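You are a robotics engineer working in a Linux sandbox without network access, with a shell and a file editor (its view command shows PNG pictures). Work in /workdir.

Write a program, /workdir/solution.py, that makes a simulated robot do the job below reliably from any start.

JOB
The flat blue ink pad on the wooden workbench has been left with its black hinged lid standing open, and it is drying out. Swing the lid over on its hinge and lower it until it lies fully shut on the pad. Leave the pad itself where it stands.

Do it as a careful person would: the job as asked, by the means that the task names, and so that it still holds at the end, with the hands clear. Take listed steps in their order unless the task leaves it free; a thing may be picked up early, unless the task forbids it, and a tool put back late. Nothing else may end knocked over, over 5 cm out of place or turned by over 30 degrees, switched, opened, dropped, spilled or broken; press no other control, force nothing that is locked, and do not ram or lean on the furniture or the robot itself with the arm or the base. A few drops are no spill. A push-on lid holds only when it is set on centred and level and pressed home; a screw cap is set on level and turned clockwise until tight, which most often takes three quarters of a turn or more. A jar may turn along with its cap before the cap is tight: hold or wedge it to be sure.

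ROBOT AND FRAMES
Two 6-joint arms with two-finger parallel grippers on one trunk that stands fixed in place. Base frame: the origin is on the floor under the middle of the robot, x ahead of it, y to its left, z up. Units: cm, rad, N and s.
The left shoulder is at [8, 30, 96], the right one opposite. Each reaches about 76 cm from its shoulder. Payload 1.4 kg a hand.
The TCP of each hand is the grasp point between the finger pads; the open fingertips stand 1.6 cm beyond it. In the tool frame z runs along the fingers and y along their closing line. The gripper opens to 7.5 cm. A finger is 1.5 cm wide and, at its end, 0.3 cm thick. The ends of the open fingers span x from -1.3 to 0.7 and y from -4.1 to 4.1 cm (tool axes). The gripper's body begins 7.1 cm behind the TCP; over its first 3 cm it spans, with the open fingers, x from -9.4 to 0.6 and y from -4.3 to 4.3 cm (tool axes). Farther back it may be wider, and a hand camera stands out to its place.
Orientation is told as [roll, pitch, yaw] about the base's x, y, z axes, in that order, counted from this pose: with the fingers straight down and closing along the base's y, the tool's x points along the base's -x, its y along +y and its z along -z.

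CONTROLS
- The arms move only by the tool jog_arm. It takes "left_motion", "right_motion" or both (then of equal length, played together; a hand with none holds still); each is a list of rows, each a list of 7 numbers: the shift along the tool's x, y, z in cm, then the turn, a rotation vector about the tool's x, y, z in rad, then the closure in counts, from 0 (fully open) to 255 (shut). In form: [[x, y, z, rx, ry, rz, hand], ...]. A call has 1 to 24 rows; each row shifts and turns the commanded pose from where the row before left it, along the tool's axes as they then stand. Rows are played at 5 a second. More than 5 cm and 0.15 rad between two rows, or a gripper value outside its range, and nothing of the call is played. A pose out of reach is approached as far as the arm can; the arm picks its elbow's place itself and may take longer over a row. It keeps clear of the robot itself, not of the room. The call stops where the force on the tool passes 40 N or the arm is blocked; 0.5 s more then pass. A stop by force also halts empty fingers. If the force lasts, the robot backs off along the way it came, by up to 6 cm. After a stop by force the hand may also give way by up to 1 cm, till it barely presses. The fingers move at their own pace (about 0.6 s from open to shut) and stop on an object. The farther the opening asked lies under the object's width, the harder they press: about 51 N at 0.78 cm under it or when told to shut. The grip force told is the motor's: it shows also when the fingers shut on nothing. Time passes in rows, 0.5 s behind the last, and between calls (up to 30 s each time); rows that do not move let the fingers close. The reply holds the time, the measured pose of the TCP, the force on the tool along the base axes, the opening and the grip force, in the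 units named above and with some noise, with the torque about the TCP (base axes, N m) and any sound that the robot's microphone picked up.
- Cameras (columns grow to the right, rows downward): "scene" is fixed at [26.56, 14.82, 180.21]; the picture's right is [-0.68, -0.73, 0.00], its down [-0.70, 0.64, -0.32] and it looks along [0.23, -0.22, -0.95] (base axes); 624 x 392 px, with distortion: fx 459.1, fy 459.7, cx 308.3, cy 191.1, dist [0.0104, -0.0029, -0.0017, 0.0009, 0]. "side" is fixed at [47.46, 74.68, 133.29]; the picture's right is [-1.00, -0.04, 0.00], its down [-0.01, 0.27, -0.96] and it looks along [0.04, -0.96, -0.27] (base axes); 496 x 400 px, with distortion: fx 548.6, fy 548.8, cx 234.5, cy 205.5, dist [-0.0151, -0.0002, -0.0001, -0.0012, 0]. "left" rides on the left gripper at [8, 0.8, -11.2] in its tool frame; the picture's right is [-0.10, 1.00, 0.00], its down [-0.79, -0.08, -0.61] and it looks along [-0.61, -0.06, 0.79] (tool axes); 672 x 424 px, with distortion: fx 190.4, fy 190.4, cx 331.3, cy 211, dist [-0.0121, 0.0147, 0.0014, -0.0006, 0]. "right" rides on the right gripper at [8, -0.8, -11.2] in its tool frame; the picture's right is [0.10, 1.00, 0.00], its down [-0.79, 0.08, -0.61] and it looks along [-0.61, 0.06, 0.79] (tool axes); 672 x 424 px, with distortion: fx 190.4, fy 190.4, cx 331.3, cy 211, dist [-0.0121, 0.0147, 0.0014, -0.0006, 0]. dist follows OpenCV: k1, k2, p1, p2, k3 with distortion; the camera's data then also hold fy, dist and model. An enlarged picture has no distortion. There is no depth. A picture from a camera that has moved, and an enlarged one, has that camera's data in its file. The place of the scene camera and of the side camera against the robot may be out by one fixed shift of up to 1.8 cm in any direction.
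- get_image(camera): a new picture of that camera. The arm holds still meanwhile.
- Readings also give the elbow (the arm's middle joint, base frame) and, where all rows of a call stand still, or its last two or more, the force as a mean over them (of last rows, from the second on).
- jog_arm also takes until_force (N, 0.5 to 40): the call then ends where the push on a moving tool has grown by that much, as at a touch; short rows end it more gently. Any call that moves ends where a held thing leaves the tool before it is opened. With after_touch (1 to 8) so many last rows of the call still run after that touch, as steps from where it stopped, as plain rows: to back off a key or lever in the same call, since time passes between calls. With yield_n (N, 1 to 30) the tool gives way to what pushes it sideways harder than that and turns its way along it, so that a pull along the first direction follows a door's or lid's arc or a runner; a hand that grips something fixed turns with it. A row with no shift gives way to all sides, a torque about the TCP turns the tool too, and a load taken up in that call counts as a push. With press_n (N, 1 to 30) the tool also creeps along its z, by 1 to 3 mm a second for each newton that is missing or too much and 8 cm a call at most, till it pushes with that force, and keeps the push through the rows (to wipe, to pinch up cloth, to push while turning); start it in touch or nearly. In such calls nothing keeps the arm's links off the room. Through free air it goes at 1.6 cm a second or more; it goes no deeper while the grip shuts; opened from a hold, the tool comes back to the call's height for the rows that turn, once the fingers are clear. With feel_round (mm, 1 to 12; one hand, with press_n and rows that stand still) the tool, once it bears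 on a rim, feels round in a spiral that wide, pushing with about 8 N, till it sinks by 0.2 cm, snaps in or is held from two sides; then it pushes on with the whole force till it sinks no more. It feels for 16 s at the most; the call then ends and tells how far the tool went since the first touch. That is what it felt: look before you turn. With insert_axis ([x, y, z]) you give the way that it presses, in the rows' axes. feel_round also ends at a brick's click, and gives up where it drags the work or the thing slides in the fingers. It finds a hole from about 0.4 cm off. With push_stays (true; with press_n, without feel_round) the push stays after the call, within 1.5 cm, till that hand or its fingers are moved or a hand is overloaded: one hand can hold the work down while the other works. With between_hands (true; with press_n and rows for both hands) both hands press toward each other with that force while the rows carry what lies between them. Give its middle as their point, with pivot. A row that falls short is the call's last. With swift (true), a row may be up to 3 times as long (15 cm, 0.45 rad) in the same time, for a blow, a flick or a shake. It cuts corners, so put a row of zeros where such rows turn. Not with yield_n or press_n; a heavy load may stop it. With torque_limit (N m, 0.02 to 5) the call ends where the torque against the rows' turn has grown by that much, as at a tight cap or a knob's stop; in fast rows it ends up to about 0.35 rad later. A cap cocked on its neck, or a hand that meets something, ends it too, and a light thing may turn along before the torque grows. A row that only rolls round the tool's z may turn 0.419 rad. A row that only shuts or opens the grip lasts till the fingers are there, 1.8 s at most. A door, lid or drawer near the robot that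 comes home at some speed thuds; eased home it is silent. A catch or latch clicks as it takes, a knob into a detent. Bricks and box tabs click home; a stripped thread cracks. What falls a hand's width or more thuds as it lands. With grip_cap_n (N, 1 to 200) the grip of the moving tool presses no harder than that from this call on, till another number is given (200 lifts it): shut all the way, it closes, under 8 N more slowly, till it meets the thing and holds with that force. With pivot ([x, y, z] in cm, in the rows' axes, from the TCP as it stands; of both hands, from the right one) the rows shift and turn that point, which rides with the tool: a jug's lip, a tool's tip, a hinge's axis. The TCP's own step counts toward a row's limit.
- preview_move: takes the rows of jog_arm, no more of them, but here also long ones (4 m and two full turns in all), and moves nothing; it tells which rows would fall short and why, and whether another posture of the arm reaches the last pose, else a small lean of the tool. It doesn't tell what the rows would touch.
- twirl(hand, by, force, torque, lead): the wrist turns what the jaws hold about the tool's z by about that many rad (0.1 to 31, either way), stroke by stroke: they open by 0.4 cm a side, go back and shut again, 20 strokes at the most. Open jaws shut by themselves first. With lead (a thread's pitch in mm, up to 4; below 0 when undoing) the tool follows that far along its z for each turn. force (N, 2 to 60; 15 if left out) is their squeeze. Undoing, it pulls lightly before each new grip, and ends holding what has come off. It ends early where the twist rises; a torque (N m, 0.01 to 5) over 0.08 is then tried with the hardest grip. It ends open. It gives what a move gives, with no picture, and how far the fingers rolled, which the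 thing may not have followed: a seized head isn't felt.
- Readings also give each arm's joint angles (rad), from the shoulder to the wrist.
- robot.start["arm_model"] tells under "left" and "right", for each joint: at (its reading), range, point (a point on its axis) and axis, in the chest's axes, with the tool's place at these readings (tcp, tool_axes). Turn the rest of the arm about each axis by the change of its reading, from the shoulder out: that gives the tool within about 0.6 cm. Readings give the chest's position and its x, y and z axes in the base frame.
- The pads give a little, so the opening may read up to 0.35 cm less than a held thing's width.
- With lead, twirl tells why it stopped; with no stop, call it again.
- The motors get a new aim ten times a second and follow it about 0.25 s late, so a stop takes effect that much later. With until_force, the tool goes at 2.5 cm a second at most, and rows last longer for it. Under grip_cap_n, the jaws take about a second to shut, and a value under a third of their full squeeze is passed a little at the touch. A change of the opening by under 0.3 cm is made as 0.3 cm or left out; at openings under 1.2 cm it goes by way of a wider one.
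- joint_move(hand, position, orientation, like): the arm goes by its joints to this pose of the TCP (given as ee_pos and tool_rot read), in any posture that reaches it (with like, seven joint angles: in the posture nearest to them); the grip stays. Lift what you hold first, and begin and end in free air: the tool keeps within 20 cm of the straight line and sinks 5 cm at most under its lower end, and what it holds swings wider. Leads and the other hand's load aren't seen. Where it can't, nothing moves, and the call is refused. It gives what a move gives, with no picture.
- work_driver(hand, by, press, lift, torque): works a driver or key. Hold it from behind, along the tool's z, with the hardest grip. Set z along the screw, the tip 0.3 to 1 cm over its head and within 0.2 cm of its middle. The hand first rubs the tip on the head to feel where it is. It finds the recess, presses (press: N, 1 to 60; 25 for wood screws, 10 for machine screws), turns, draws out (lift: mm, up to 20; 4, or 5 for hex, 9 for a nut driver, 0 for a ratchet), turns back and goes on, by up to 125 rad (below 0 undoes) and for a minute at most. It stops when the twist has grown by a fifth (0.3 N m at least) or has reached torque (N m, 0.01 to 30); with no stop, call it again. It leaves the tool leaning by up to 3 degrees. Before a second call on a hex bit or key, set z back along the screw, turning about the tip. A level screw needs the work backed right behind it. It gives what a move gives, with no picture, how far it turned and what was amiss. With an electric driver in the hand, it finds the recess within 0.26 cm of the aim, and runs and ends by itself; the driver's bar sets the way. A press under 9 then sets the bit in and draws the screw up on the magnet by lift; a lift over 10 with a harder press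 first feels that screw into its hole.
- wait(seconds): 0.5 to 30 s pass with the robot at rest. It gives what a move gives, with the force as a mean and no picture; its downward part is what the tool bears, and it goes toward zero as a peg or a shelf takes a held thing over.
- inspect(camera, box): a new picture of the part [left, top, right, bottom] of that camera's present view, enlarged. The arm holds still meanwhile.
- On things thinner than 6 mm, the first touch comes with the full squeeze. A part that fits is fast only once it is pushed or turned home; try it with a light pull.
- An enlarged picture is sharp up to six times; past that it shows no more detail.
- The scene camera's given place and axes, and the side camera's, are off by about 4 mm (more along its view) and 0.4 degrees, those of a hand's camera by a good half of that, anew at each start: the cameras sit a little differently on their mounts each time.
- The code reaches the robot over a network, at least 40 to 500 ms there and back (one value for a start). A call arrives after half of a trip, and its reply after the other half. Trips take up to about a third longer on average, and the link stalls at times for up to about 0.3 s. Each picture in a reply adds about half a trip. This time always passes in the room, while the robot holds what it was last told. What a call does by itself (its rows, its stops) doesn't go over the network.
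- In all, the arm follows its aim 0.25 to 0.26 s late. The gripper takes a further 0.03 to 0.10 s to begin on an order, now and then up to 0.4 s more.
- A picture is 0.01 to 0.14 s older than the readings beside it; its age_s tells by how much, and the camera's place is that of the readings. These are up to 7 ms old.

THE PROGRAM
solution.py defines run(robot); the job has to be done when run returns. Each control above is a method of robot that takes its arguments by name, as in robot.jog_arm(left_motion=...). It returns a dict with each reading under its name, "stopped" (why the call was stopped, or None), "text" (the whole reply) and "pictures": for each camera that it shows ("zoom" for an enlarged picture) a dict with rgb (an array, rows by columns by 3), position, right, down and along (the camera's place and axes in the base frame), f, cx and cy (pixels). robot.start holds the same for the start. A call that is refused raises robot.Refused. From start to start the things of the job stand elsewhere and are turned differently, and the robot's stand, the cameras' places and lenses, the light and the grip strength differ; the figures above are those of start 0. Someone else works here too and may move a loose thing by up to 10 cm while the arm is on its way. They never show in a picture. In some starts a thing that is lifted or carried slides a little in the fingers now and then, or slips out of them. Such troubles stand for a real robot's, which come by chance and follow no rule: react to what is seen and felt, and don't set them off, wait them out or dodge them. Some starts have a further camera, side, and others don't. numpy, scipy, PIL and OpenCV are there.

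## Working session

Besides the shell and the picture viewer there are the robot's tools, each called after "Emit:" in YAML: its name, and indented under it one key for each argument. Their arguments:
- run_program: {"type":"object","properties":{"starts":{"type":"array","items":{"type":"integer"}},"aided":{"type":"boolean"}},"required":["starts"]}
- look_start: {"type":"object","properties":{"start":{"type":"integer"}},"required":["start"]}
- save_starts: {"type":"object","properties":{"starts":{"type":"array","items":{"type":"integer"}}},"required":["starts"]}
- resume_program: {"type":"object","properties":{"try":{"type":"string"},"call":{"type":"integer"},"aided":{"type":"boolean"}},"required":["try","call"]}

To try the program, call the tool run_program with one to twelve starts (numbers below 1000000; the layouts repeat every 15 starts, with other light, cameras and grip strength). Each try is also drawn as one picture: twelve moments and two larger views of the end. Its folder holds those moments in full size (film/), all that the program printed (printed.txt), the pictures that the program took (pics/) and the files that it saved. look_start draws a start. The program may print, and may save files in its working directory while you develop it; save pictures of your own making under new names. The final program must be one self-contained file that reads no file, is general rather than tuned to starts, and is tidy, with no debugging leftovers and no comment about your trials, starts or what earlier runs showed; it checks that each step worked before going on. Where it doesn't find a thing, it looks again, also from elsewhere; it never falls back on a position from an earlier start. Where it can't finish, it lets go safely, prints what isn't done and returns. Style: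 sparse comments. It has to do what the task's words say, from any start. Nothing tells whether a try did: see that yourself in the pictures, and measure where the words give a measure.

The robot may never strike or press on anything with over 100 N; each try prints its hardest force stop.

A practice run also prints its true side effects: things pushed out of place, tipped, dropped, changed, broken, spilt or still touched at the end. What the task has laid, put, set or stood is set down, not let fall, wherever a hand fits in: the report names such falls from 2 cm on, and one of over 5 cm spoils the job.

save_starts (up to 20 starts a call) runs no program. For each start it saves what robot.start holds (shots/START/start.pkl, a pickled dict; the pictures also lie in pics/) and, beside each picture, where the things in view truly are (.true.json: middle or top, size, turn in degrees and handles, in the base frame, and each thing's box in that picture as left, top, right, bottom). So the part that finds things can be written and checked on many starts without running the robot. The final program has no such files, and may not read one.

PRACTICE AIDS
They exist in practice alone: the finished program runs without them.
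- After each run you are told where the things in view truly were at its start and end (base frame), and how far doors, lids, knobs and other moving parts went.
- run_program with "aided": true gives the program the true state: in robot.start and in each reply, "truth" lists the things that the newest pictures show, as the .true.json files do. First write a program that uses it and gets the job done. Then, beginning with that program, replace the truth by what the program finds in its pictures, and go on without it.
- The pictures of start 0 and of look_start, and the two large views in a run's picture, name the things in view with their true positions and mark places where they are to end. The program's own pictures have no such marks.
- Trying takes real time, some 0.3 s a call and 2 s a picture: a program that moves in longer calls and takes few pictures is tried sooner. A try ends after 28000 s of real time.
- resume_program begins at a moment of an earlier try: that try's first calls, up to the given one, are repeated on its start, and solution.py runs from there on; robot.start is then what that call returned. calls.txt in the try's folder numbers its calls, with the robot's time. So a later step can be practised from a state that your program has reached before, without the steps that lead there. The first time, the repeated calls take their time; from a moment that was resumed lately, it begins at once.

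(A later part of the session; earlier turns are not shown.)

View /workdir/m0.png

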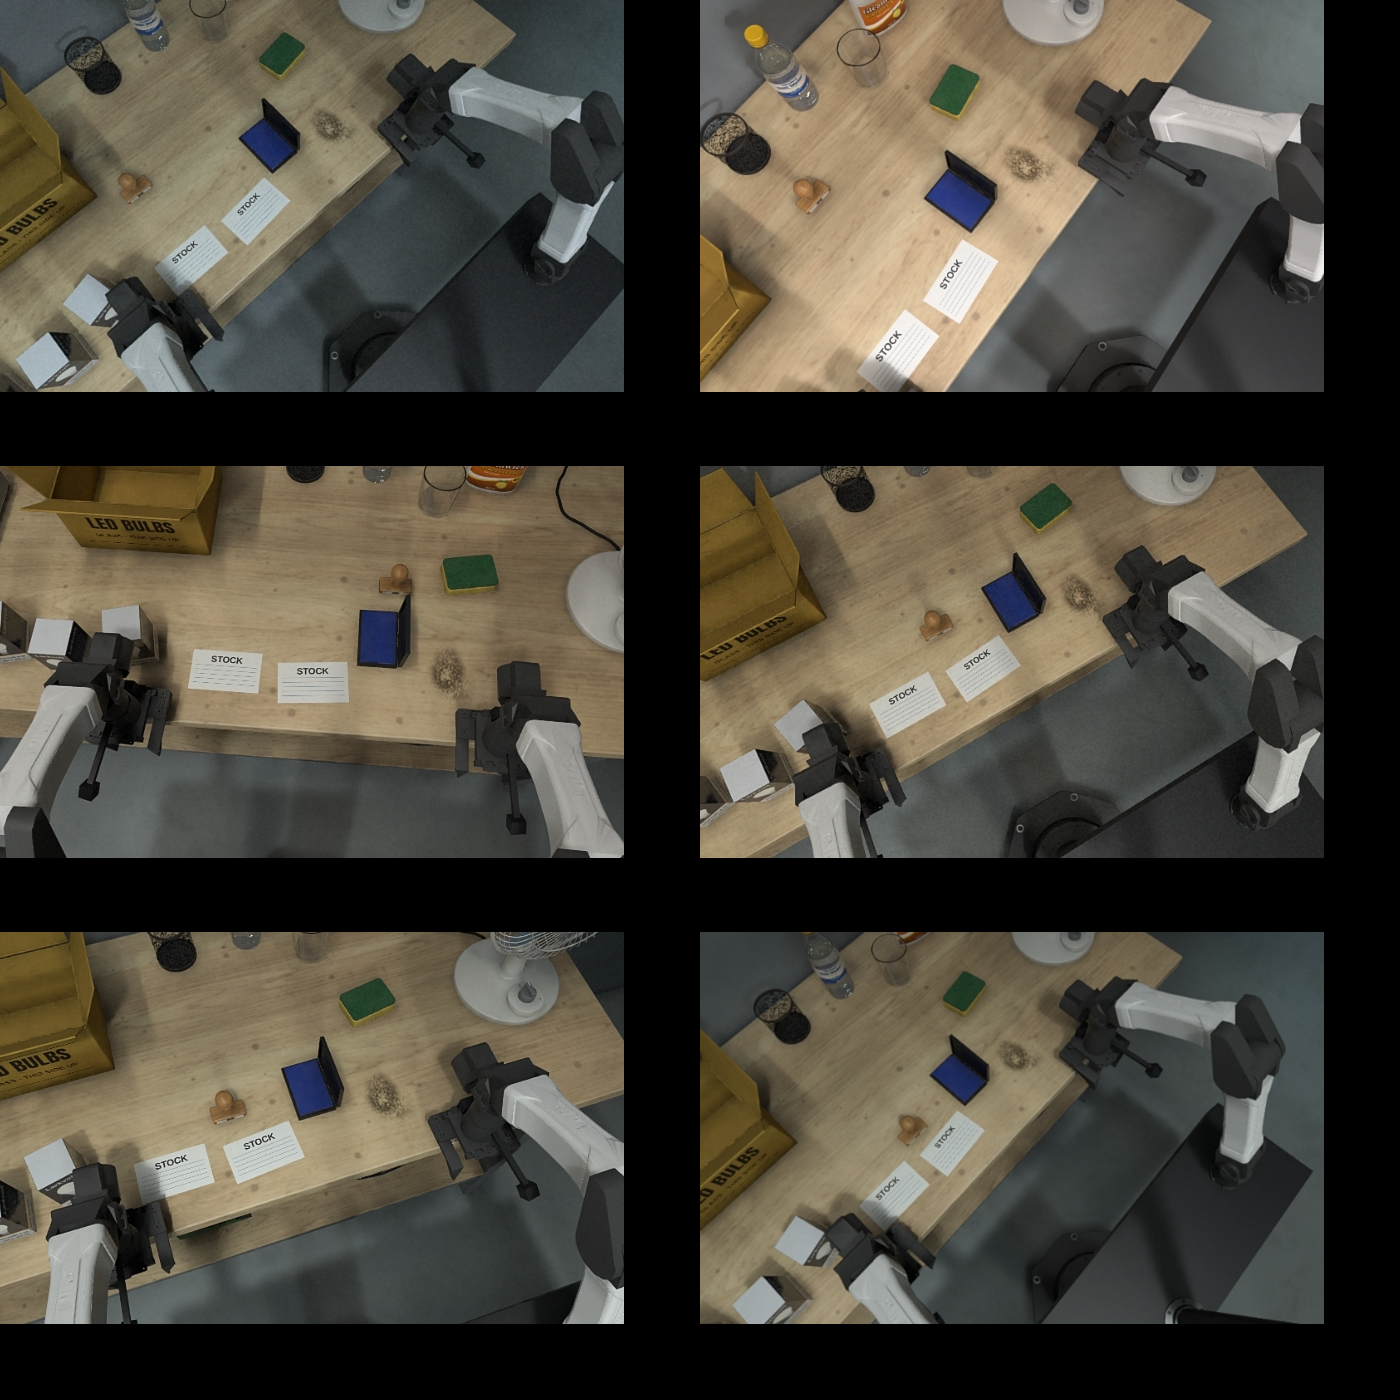

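View /workdir/m1.png

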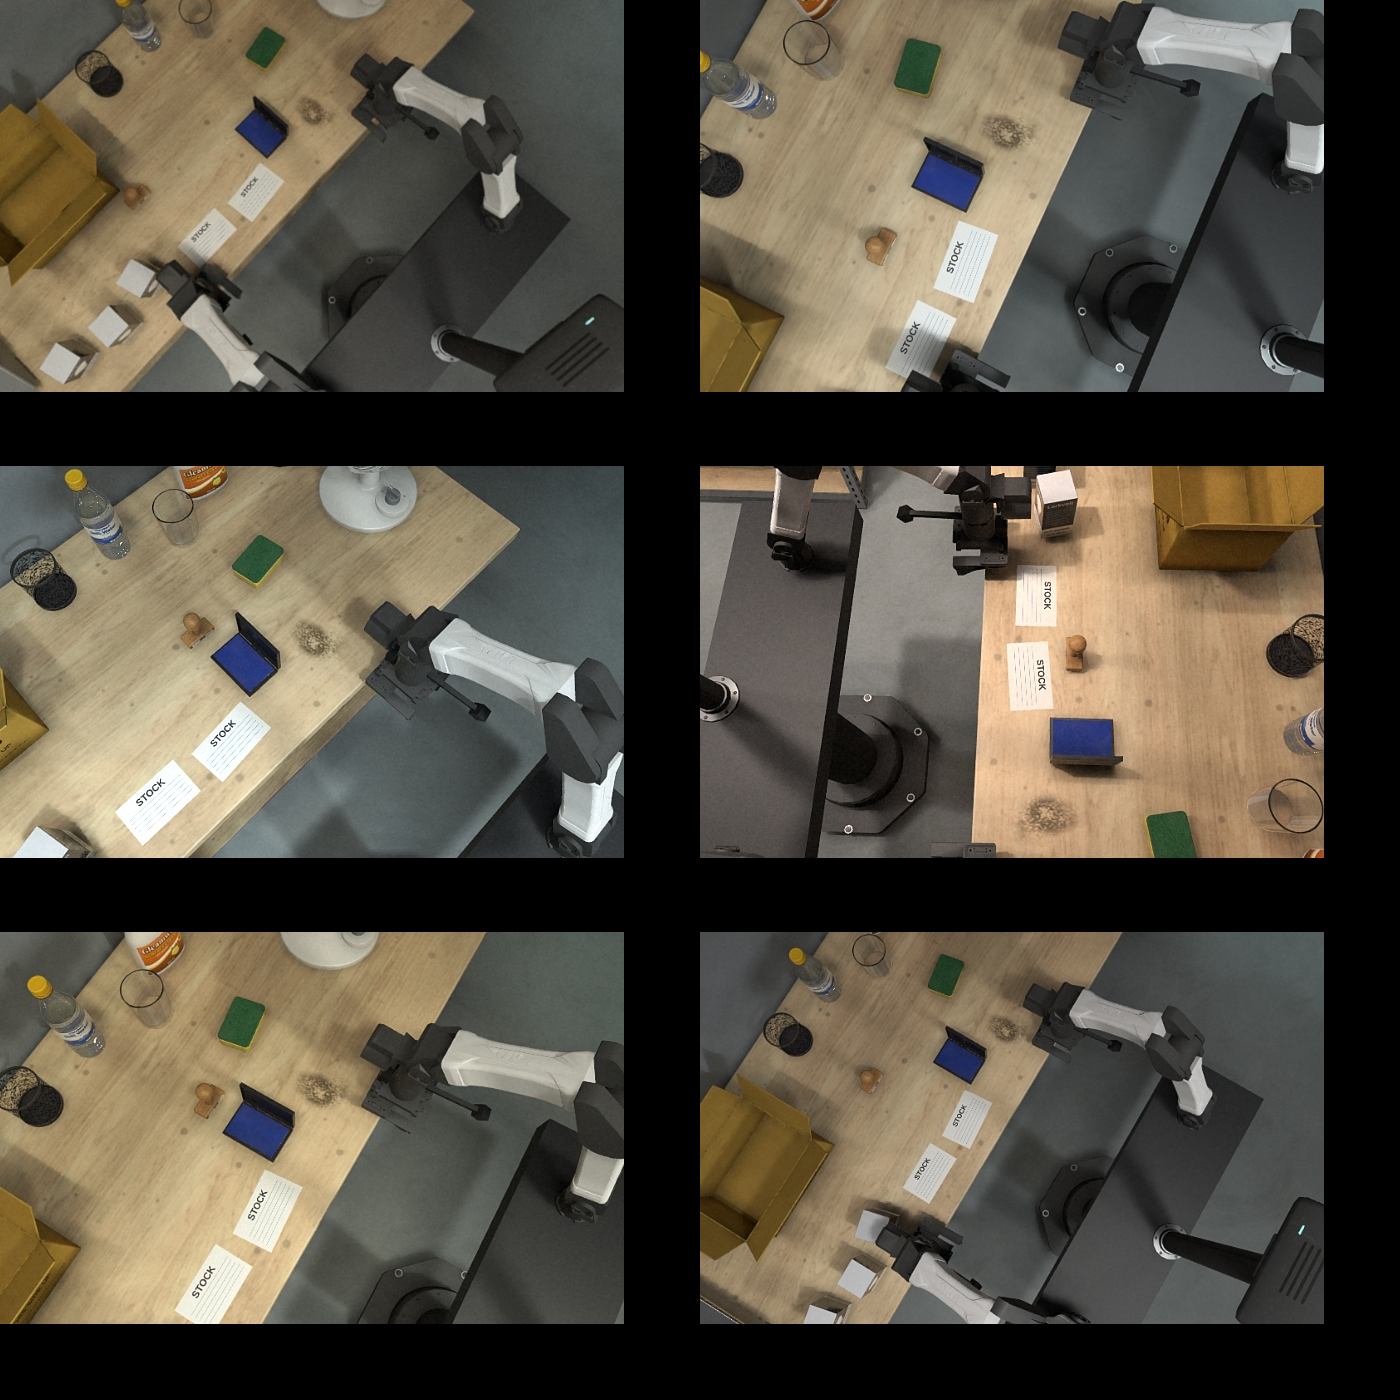

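View /workdir/m2.png

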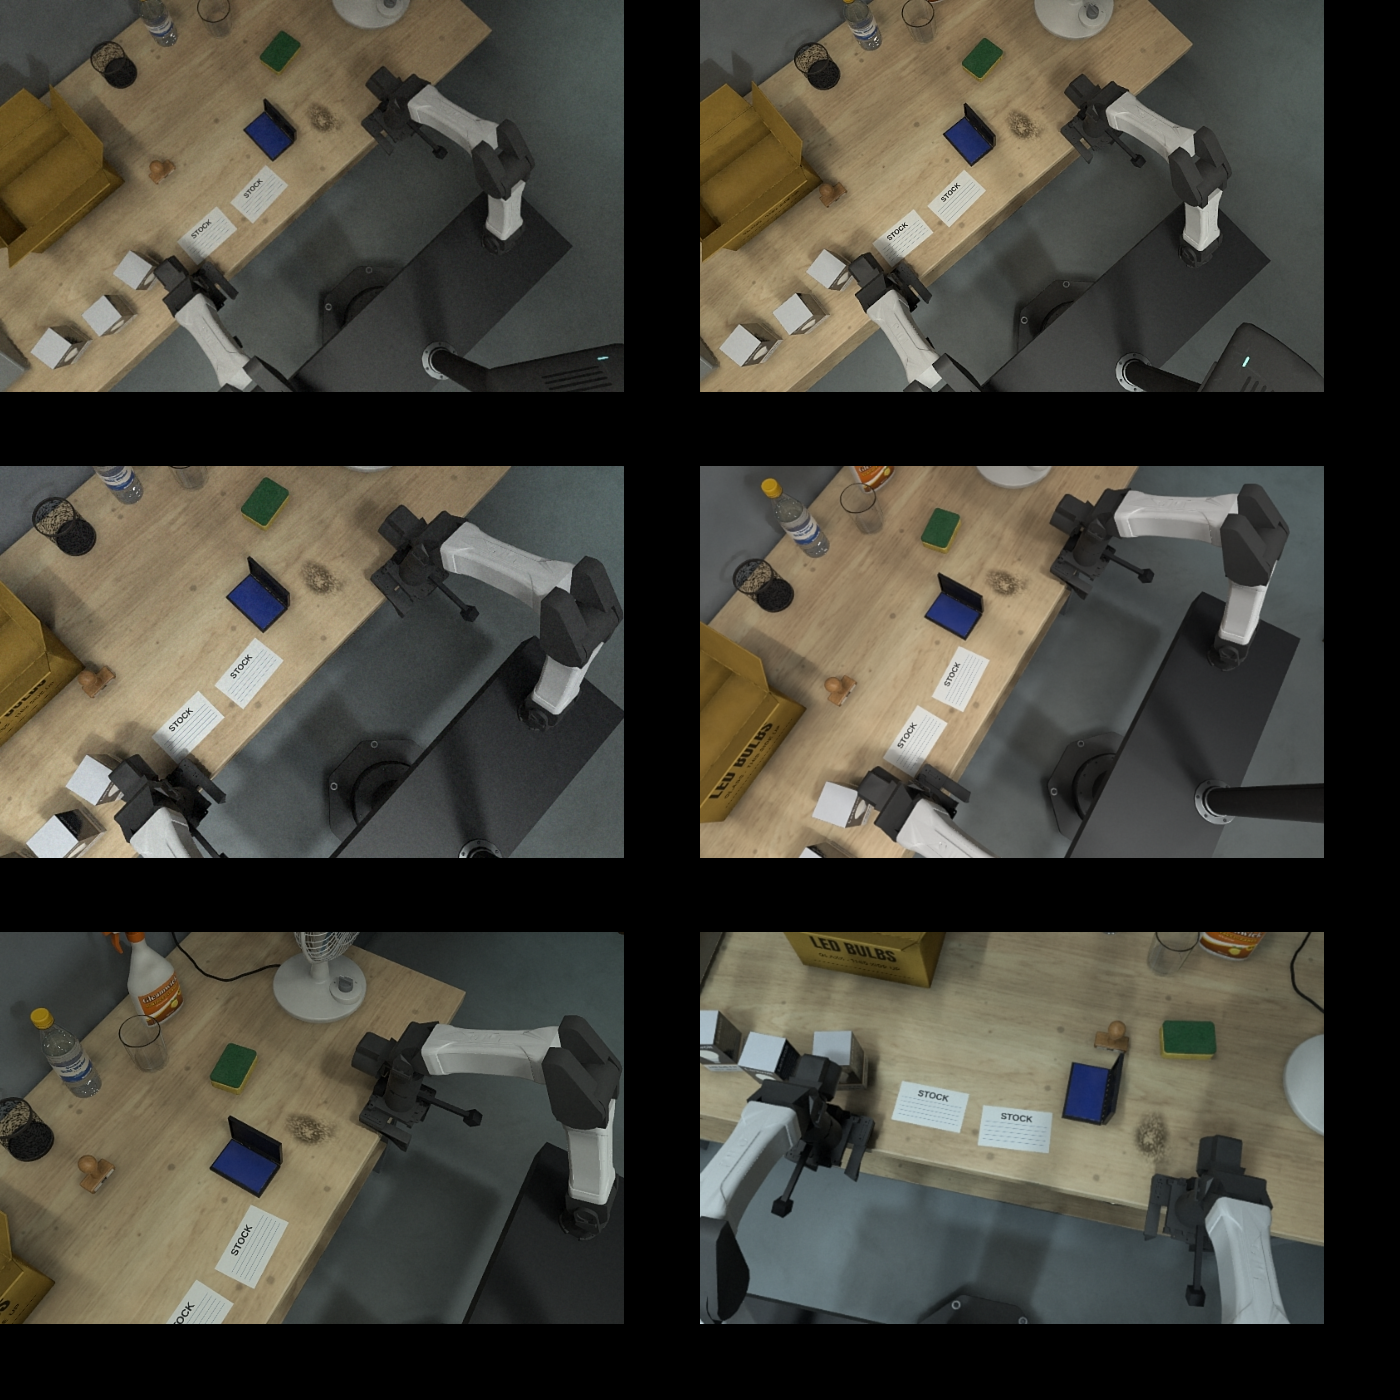

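```bash
cd /workdir; cat > kin.py <<'E'
import numpy as np
from scipy.spatial.transform import Rotation as Rot
from scipy.optimize import least_squares
DOWN=np.diag([-1.,1,-1])
def rv(v): return Rot.from_rotvec(v).as_matrix()
def rpy(a): return Rot.from_euler('xyz',a).as_matrix()@DOWN
class Kin:
    def __init__(s,start,hand):
        m=start['arm_model'][hand]; s.m=m
        s.at=np.array(m['at']); s.rng=np.array(m['range']); s.pt=np.array(m['point']); s.ax=np.array(m['axis'])
        s.c=np.array(start['chest position']); s.idx=[0,1,3,4,5,6]
        s.tcp=np.array(m['tcp']); s.R=np.array(m['tool_axes']).T
    def fk(s,q):
        R=np.eye(3); t=np.zeros(3)
        for k,i in enumerate(s.idx):
            r=rv(s.ax[i]*(q[k]-s.at[i])); t=R@(s.pt[i]-r@s.pt[i])+t; R=R@r
        return R@s.tcp+t+s.c, R@s.R
    def ik(s,p,R,q0=None):
        lo,hi=s.rng[s.idx].T
        if q0 is None: q0=s.at[s.idx]
        def f(q):
            a,b=s.fk(q); return np.r_[a-p,20*Rot.from_matrix(b@R.T).as_rotvec()]
        r=least_squares(f,np.clip(q0,lo+1e-3,hi-1e-3),bounds=(lo,hi))
        return r.x,np.linalg.norm(r.fun)
def tool(az,tilt,roll):
    return rv([0,0,az])@rv([0,-tilt,0])@DOWN@rv([0,0,roll])
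if __name__=='__main__':
    import pickle
    st=pickle.load(open('shots/0/start.pkl','rb')); K=Kin(st,'right')
    np.set_printoptions(precision=2,suppress=True)
    for roll in (0,90,-90):
      for tilt in (40,50,60):
        for az in (0,20):
          R=tool(*np.radians([az,tilt,roll])); out=[]
          for p in ([61,-13,97],[61,-4,92.5],[66,-18,97],[66,-9,92.5],[61,1,92.5]):
            q,e=K.ik(np.array(p,float),R); out.append((q,e))
          print(roll,tilt,az,'x',R[:,0],[round(e,1) for q,e in out],out[0][0],out[3][0])
E
python3 kin.py
```

```text
0 40 0 x [-0.77  0.   -0.64] [np.float64(0.0), np.float64(0.0), np.float64(0.5), np.float64(1.0), np.float64(1.4)] [0.34 0.81 0.83 0.83 1.79 0.27] [0.38 1.23 0.24 0.97 1.81 0.29]
0 40 20 x [-0.72 -0.26 -0.64] [np.float64(0.0), np.float64(0.0), np.float64(0.4), np.float64(0.6), np.float64(0.5)] [ 0.29  0.78  0.9   0.77  1.53 -0.04] [ 0.34  1.23  0.24  0.95  1.56 -0.01]
0 50 0 x [-0.64  0.   -0.77] [np.float64(0.0), np.float64(0.0), np.float64(0.0), np.float64(0.0), np.float64(0.0)] [0.36 0.63 1.24 0.44 1.84 0.24] [0.4  0.96 0.84 0.51 1.87 0.26]
0 50 20 x [-0.6  -0.22 -0.77] [np.float64(0.0), np.float64(0.0), np.float64(0.0), np.float64(0.0), np.float64(0.0)] [ 0.29  0.6   1.29  0.38  1.53 -0.04] [ 0.33  0.91  0.94  0.42  1.56 -0.01]
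0 60 0 x [-0.5   0.   -0.87] [np.float64(0.0), np.float64(0.0), np.float64(0.0), np.float64(0.0), np.float64(0.0)] [0.38 0.52 1.52 0.08 1.9  0.2 ] [0.41 0.82 1.21 0.11 1.93 0.22]
0 60 20 x [-0.47 -0.17 -0.87] [np.float64(0.0), np.float64(0.0), np.float64(0.0), np.float64(0.0), np.float64(0.0)] [ 0.29  0.5   1.57  0.03  1.52 -0.03] [ 0.33  0.78  1.29  0.03  1.56 -0.01]
90 40 0 x [-0.  1. -0.] [np.float64(0.0), np.float64(0.0), np.float64(0.0), np.float64(0.0), np.float64(0.0)] [0.28 0.57 1.34 0.55 1.75 1.79] [0.32 0.88 1.01 0.58 1.78 1.82]
90 40 20 x [-0.34  0.94 -0.  ] [np.float64(0.0), np.float64(0.0), np.float64(0.0), np.float64(0.0), np.float64(0.0)] [0.2  0.63 1.26 0.56 1.47 1.45] [0.25 0.93 0.91 0.6  1.51 1.5 ]
90 50 0 x [-0.  1. -0.] [np.float64(0.0), np.float64(0.0), np.float64(0.0), np.float64(0.0), np.float64(0.0)] [0.29 0.48 1.6  0.21 1.79 1.76] [0.34 0.77 1.32 0.21 1.83 1.79]
90 50 20 x [-0.34  0.94 -0.  ] [np.float64(0.0), np.float64(0.0), np.float64(0.0), np.float64(0.0), np.float64(0.0)] [0.19 0.53 1.54 0.21 1.45 1.47] [0.25 0.8  1.26 0.21 1.49 1.51]
90 60 0 x [-0.  1. -0.] [np.float64(0.0), np.float64(0.0), np.float64(0.0), np.float64(0.0), np.float64(0.0)] [ 0.3   0.44  1.8  -0.13  1.83  1.72] [ 0.35  0.73  1.54 -0.14  1.87  1.75]
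90 60 20 x [-0.34  0.94 -0.  ] [np.float64(0.0), np.float64(0.0), np.float64(0.0), np.float64(0.0), np.float64(0.0)] [ 0.18  0.48  1.75 -0.13  1.43  1.49] [ 0.24  0.76  1.49 -0.15  1.48  1.52]
-90 40 0 x [-0. -1. -0.] [np.float64(0.0), np.float64(0.0), np.float64(0.0), np.float64(0.0), np.float64(0.8)] [ 0.45  0.73  1.09  0.68  1.85 -1.22] [ 0.48  1.17  0.45  0.88  1.87 -1.19]
-90 40 20 x [ 0.34 -0.94 -0.  ] [np.float64(0.0), np.float64(0.0), np.float64(0.0), np.float64(0.0), np.float64(0.0)] [ 0.38  0.6   1.3   0.54  1.59 -1.55] [ 0.42  0.92  0.93  0.59  1.61 -1.52]
-90 50 0 x [-0. -1. -0.] [np.float64(0.0), np.float64(0.0), np.float64(0.0), np.float64(0.0), np.float64(0.0)] [ 0.47  0.61  1.39  0.32  1.92 -1.26] [ 0.49  0.94  1.    0.39  1.94 -1.24]
-90 50 20 x [ 0.34 -0.94 -0.  ] [np.float64(0.0), np.float64(0.0), np.float64(0.0), np.float64(0.0), np.float64(0.0)] [ 0.38  0.51  1.57  0.19  1.6  -1.55] [ 0.42  0.8   1.27  0.2   1.63 -1.53]
-90 60 0 x [-0. -1. -0.] [np.float64(0.0), np.float64(0.0), np.float64(0.0), np.float64(0.0), np.float64(0.0)] [ 0.49  0.56  1.61 -0.02  1.99 -1.31] [ 0.51  0.87  1.27  0.01  2.01 -1.3 ]
-90 60 20 x [ 0.34 -0.94 -0.  ] [np.float64(0.0), np.float64(0.0), np.float64(0.0), np.float64(0.0), np.float64(0.0)] [ 0.39  0.46  1.78 -0.15  1.6  -1.55] [ 0.42  0.75  1.5  -0.15  1.63 -1.53]
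```

```bash
cd /workdir; cat > solution.py <<'E'
import numpy as np, pickle
from scipy.spatial.transform import Rotation as Rot
np.set_printoptions(precision=2,suppress=True)
DOWN=np.diag([-1.,1,-1])
def rv(v): return Rot.from_rotvec(v).as_matrix()
def rpy(a): return Rot.from_euler('xyz',a).as_matrix()@DOWN
def tool(az,tilt,roll): return rv([0,0,az])@rv([0,-tilt,0])@DOWN@rv([0,0,roll])
class Arm:
    def __init__(s,robot):
        s.r=robot; s.last=robot.start; s.p,s.R=s.meas(); s.grip=255
    def meas(s): return np.array(s.last['right_ee_pos']),rpy(s.last['right_tool_rot'])
    def go(s,p,R=None,step=3,**kw):
        R=s.R if R is None else R; p=np.array(p,float)
        w=Rot.from_matrix(s.R.T@R).as_rotvec()
        n=int(max(1,np.ceil(np.linalg.norm(p-s.p)/step),np.ceil(np.linalg.norm(w)/0.12)))
        rows=[];Rc=s.R
        for i in range(n):
            rows.append([*map(float,Rc.T@(p-s.p)/n),*map(float,w/n),s.grip]); Rc=Rc@rv(w/n)
        for i in range(0,n,24): s.last=s.r.jog_arm(right_motion=rows[i:i+24],**kw)
        s.p,s.R=p,R
        mp,mR=s.meas()
        print('go',p,'err',mp-p,np.degrees(Rot.from_matrix(mR@R.T).as_rotvec()),'F',s.last['right_contact_force'],s.last['stopped'],list(s.last['pictures']))
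        for t in s.last.get('truth',[]):
            if 'ink' in t['name']: print('     ',t['name'],t['centre'],t.get('now'),t.get('yaw'))
def run(robot):
    A=Arm(robot); log=[]
    T={t['name']:t for t in robot.start['truth']}
    piv=np.array(T['ink pad lid']['pivot'])
    def box(cam,P,h):
        c=robot.start['pictures'][cam]; d=P-c['position']; u=c['cx']+c['f']*(d@c['right'])/(d@c['along']); v=c['cy']+c['f']*(d@c['down'])/(d@c['along'])
        return [int(u-h*1.3),int(v-h),int(u+h*1.3),int(v+h)]
    def snap():
        for cam in('scene','side'):
            r=robot.inspect(camera=cam,box=box(cam,piv+[0,1,3],55)); log.append(r)
        log.append(robot.get_image(camera='right'))
    snap()
    A.go(A.p+[0,0,18])
    print(A.last['text'])
    R=tool(*np.radians([10,45,90]))
    A.go(piv+[-6,-5,14],R)
    snap()
    A.go(piv+[-1,-4,12]); A.go(piv+[-1,-4,6.5])
    snap()
    for a in (90,70,50):
        a=np.radians(a)
        A.go(piv+[-1,0,0]+6.3*np.array([0,np.cos(a),np.sin(a)])+1.2*np.array([0,-np.sin(a),np.cos(a)]),step=0.7)
        log.append(robot.get_image(camera='right'))
    snap()
    A.go(A.p+[0,-2,3])
    snap()
    pickle.dump(log,open('log.pkl','wb'))
E
```

```text
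(no output)
```

Emit:
run_program:
  starts: [0]
  aided: true

```text
start 0: the program ran to its end; ended at 14 s after 26 calls; force stops 0; side effects: none; picture: runs/002_start0/film.png
truly, at the start (base frame, cm): ink pad lid middle [63.0, -10.7, 94.4], turned to 92.2 degrees (shut 0.0, open 180.0); stock card middle [54.8, 21.0, 90.0], turned -90.0 degrees; boxed bulb middle [57.8, 37.0, 95.7], turned -77.0 degrees; boxed bulb middle [54.8, 48.0, 95.7], turned -90.0 degrees; stock card middle [53.8, 5.0, 90.0], turned -85.0 degrees; right dispatch bench drawer middle [64.5, -15.9, 77.8], slid to 0.0 (shut 0.0, open 41.5); ink pad middle [63.0, -6.4, 90.7], turned -180.0 degrees; boxed bulb middle [56.8, 60.0, 95.7], turned -78.0 degrees; rubber stamp middle [73.8, 20.2, 93.9], turned -90.0 degrees; desk fan speed dial middle [67.3, -52.0, 94.7], turned to 0.0 degrees (shut 0.0, open 120.0); sponge middle [76.8, -23.0, 91.6]; front open carton flap middle [75.3, 40.0, 107.8], turned to 135.0 degrees (shut 0.0, open 150.0); desk fan middle [74.3, -52.0, 109.9], turned -90.0 degrees
truly, at the end (base frame, cm): ink pad lid middle [63.0, -6.4, 91.4], turned to -0.0 degrees (shut 0.0, open 180.0); ink pad middle [63.0, -6.4, 90.7], turned -180.0 degrees; stock card middle [53.8, 5.0, 90.0], turned -85.0 degrees; stock card middle [54.8, 21.0, 90.0], turned -90.0 degrees; right dispatch bench drawer middle [64.5, -15.9, 77.8], slid to 0.0 (shut 0.0, open 41.5); boxed bulb middle [57.8, 37.0, 95.7], turned -77.0 degrees; sponge middle [76.8, -23.0, 91.6]; boxed bulb middle [54.8, 48.0, 95.7], turned -90.0 degrees; rubber stamp middle [73.8, 20.2, 93.9], turned -90.0 degrees; tumbler middle [93.8, -17.0, 94.6], turned 180.0 degrees; boxed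 bulb middle [56.8, 60.0, 95.7], turned -78.0 degrees; water bottle middle [100.8, -5.0, 100.6], turned -110.0 degrees; front open carton flap middle [75.3, 40.0, 107.8], turned to 135.0 degrees (shut 0.0, open 150.0); lid middle [100.8, -5.0, 111.0], turned -110.0 degrees; desk fan speed dial middle [67.3, -52.0, 94.7], turned to 0.0 degrees (shut 0.0, open 120.0); spray bottle middle [99.8, -28.0, 103.5], turned -100.0 degrees
truly, parts that move: ink pad lid turns from 0 (shut) to 180 (open) degrees: 92.2 at the start, -0 to 92.2 on the way, -0 at the end; right dispatch bench drawer slides from 0 (shut) to 415 (open) mm: 0 at the start, 0 to 0 on the way, 0 at the end; desk fan speed dial turns from 0 (shut) to 120 (open) degrees: 0 at the start, 0 to 0 on the way, 0 at the end; front open carton flap turns from 0 (shut) to 150 (open) degrees: 135 at the start, 135 to 135 on the way, 135 at the end; desk fan vanes turns from 0 (shut) to 180 (open) degrees: 0 at the start, 0 to 0 on the way, 0 at the end; right open carton flap turns from 0 (shut) to 150 (open) degrees: 118 at the start, 118 to 118 on the way, 118 at the end
go [ 39.82 -29.99 106.82] err [-0.21 -0.06 -6.16] [-0.    0.4  -0.06] F [2.6, -0.5, 0.1] None []
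      ink pad lid [63.0, -10.7, 94.4] 92.2 None
      ink pad [63.0, -6.4, 90.7] None -180.0
time_s: 1.9
left_ee_pos: [39.81, 30.3, 89.11]
left_tool_rot: [0.007, -0.005, 0.0]
left_contact_force: [-0.3, -0.2, -0.2]
left_ft_torque: [-0.02, -0.02, 0.01]
left_opening: 7.49
left_grip_force: 0.0
left_joint angles: [-0.005, 0.459, 0.0, 1.613, 1.063, 1.578, -0.005]
left_elbow: [19.73, 30.1, 119.67]
right_ee_pos: [39.61, -30.05, 100.66]
right_tool_rot: [-0.007, 0.006, 0.01]
right_contact_force: [2.6, -0.5, 0.1]
right_ft_torque: [0.02, 0.0, 0.0]
right_opening: 0.0
right_grip_force: 39.6
right_joint angles: [0.003, 0.447, 0.0, 1.171, 1.531, 1.578, -0.007]
right_elbow: [19.4, -30.0, 119.79]
right hand out of reach, approached as far as the arm can: row 5 (row 5: joint 4 at its end (1 is at the shoulder); short by 2.8 cm and 0.0 rad)
right joints allow a turn about the tool's z of: [2.094, -2.094]
chest position: [-0.0, -0.01, 96.0]
chest axes: [[1.0, 0.0, 0.0], [0.0, 1.0, 0.0], [0.0, 0.0, 1.0]]
go [ 57.  -15.  104.8] err [-0.06 -0.05 -4.99] [ 0.33 -0.85  0.19] F [3.3, 0.8, 1.2] None []
      ink pad lid [63.0, -10.7, 94.4] 92.2 None
      ink pad [63.0, -6.4, 90.7] None -180.0
go [ 62.  -14.  102.8] err [-0.2  -0.22 -5.25] [ 0.22 -0.23  0.01] F [-8.5, -1.3, -1.2] None []
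      ink pad lid [63.0, -10.7, 94.4] 92.2 None
      ink pad [63.0, -6.4, 90.7] None -180.0
go [ 62.  -14.   97.3] err [ 0.18 -0.06 -4.97] [ 0.36 -0.73  0.01] F [-1.8, -0.3, 3.0] None []
      ink pad lid [63.0, -10.7, 94.4] 92.2 None
      ink pad [63.0, -6.4, 90.7] None -180.0
go [ 62.  -11.2  97.1] err [-0.08 -0.23 -5.34] [ 0.09 -0.49  0.3 ] F [-6.1, -1.6, 0.4] None []
      ink pad lid [63.0, -10.5, 94.4] 88.1 None
      ink pad [63.0, -6.4, 90.7] None -180.0
go [62.   -8.97 97.13] err [-0.02 -0.24 -5.22] [ 0.25 -0.75  0.3 ] F [-4.9, -1.7, -0.4] None []
      ink pad lid [63.0, -6.4, 91.4] -0.0 None
      ink pad [63.0, -6.4, 90.7] None -180.0
go [62.   -6.87 96.4 ] err [-0.05 -0.14 -5.22] [ 0.24 -0.69  0.42] F [-5.1, -2.5, 0.1] None []
      ink pad lid [63.0, -6.4, 91.4] -0.0 None
      ink pad [63.0, -6.4, 90.7] None -180.0
go [62.   -8.87 99.4 ] err [-0.15 -0.01 -6.93] [-0.26  0.85 -0.27] F [1.3, 0.6, -2.5] None []
      ink pad lid [63.0, -6.4, 91.4] -0.0 None
      ink pad [63.0, -6.4, 90.7] None -180.0
```

View /workdir/runs/002_start0/film.png

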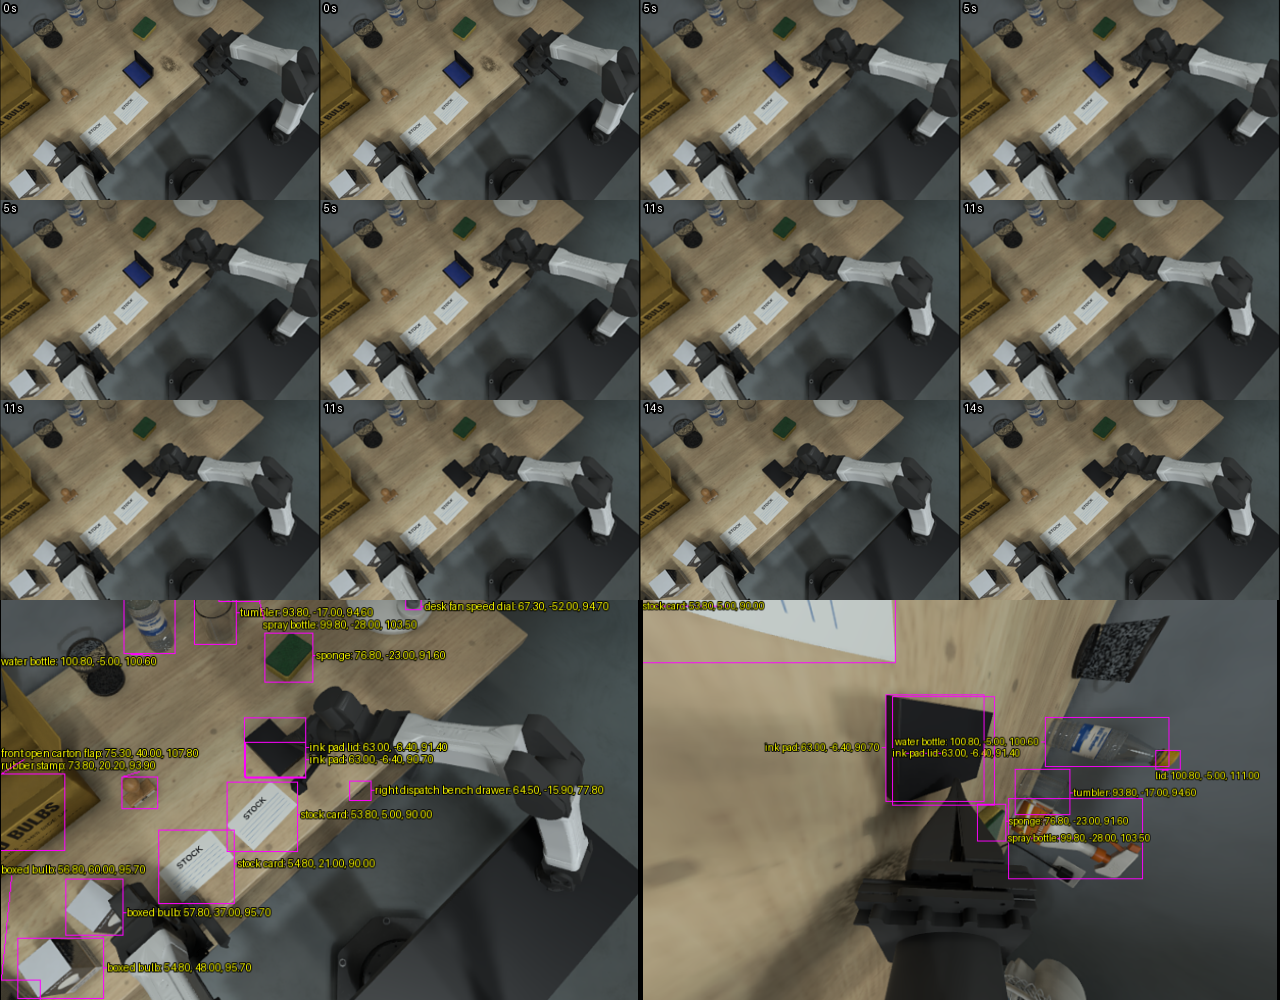

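```bash
cd /workdir/runs/002_start0; ls . pics film; cat calls.txt | cut -c1-200
```

```text
.:
calls.txt
film
film.png
log.pkl
pics
printed.txt
solution.py

film:
00_0s.png
01_0s.png
02_5s.png
03_5s.png
04_5s.png
05_5s.png
06_11s.png
07_11s.png
08_11s.png
09_11s.png
10_14s.png
11_14s.png

pics:
000_left.json
000_left.png
000_right.json
000_right.png
000_scene.json
000_scene.png
000_side.json
000_side.png
001_zoom.json
001_zoom.png
002_zoom.json
002_zoom.png
003_right.json
003_right.png
007_zoom.json
007_zoom.png
008_zoom.json
008_zoom.png
009_right.json
009_right.png
012_zoom.json
012_zoom.png
013_zoom.json
013_zoom.png
014_right.json
014_right.png
016_right.json
016_right.png
019_right.json
019_right.png
021_right.json
021_right.png
022_zoom.json
022_zoom.png
023_zoom.json
023_zoom.png
024_right.json
024_right.png
026_zoom.json
026_zoom.png
027_zoom.json
027_zoom.png
028_right.json
028_right.png
1 0.1 s inspect
2 0.2 s inspect
3 0.3 s get_image
4 1.9 s jog_arm
5 5.3 s jog_arm
6 5.4 s inspect
7 5.5 s inspect
8 5.6 s get_image
9 6.6 s jog_arm
10 7.6 s jog_arm
11 7.7 s inspect
12 7.7 s inspect
13 7.8 s get_image
14 9.4 s jog_arm
15 9.5 s get_image
16 10.9 s jog_arm
17 11.0 s get_image
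18 12.4 s jog_arm
19 12.4 s get_image
20 12.6 s inspect
21 12.6 s inspect
22 12.7 s get_image
23 13.7 s jog_arm
24 13.8 s inspect
25 13.9 s inspect
26 14.0 s get_image
```

```bash
cd /workdir; cat > mont.py <<'E'
import sys
from PIL import Image, ImageDraw
out=sys.argv[1]; cols=int(sys.argv[2]); w=int(sys.argv[3]); fs=sys.argv[4:]
ims=[Image.open(f).convert('RGB') for f in fs]
ims=[im.resize((w,int(im.height*w/im.width)),Image.LANCZOS) for im in ims]
h=max(i.height for i in ims)
W=Image.new('RGB',(cols*w,h*((len(ims)+cols-1)//cols)))
for j,(im,f) in enumerate(zip(ims,fs)):
    ImageDraw.Draw(im).text((3,3),f[-40:],fill=(255,255,0)); W.paste(im,((j%cols)*w,(j//cols)*h))
W.save(out)
E
cd runs/002_start0/pics; python3 /workdir/mont.py /workdir/m.png 3 600 001_zoom.png 002_zoom.png 009_right.png 012_zoom.png 013_zoom.png 014_right.png 022_zoom.png 023_zoom.png 016_right.png; cat 001_zoom.json; file 001_zoom.png 002_zoom.png; python3 -c "
import pickle
L=pickle.load(open('../log.pkl','rb'))
print(L[0].keys()); print(L[0]['text']); print(L[10]['text'])"
```

```text
{"position": [26.56, 14.82, 180.21], "right": [-0.6785, -0.7346, 0.0], "down": [-0.6963, 0.643, -0.3189], "along": [0.2343, -0.2164, -0.9478], "f": 1626.0, "cx": 435.2, "cy": 416.8, "age_s": 0.027}dict_keys(['stopped', 'text', '3.54 times; it has an f, cx and cy of its own', 'truth', 'pictures'])
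3.54 times; it has an f, cx and cy of its own
takenbash: file: command not found
```

View /workdir/m.png

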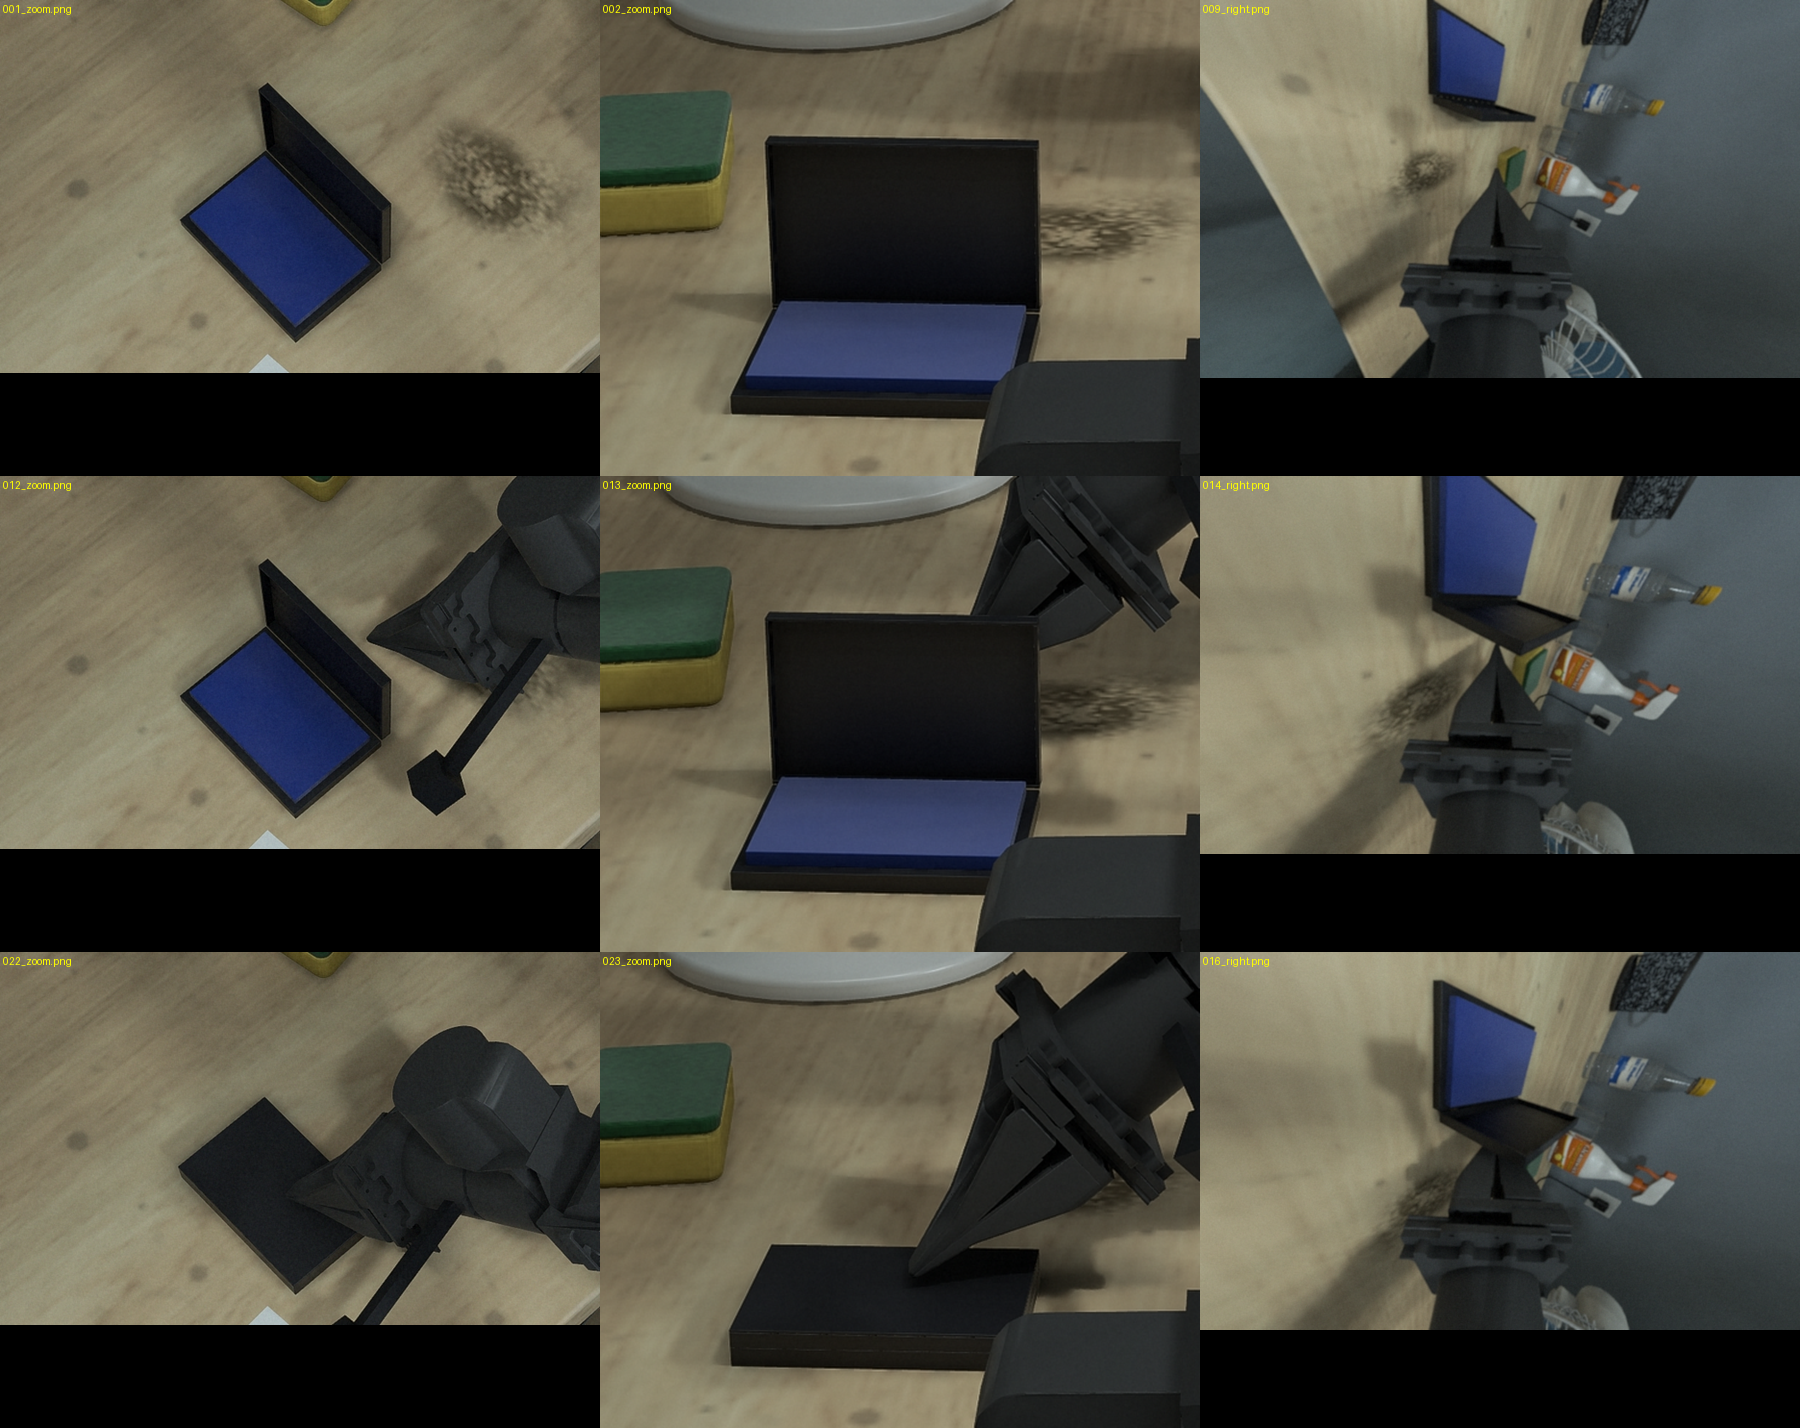

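```bash
cd /workdir; python3 - <<'E'
s=open('solution.py').read()
s=s[:s.index("    snap()\n    A.go(A.p+[0,0,18])")]
s=s.replace("list(s.last['pictures']))","[l for l in s.last['text'].split('\\n') if not l.startswith(('left_','right_','chest','time','right joints'))])")
s+='''    A.go(A.p+[0,0,9])
    A.go(A.p+[3,0,8],tool(*np.radians([0,25,0])))
    R=tool(*np.radians([10,45,90]))
    A.go(piv+[-6,-3,14],R)
    robot.wait(seconds=0.5)
    snap()
    A.go(piv+[-1,-4,12]); A.go(piv+[-1,-4,5.5])
    snap()
    for a in range(100,-1,-5):
        a=np.radians(a)
        A.go(piv+[-1,0,0]+5.3*np.array([0,np.cos(a),np.sin(a)])+1.2*np.array([0,-np.sin(a),np.cos(a)]),step=0.25)
        r=robot.wait(seconds=1.0)
        print([l for l in r['text'].split('\\n') if not l.startswith(('left_','right_','chest','time','right joints'))],[t.get('now') for t in r.get('truth',[]) if 'ink pad lid' in t['name']])
    snap()
    A.go(A.p+[0,0,6])
    snap()
    pickle.dump(log,open('log.pkl','wb'))
'''
open('solution.py','w').write(s)
E
```

```text
(no output)
```

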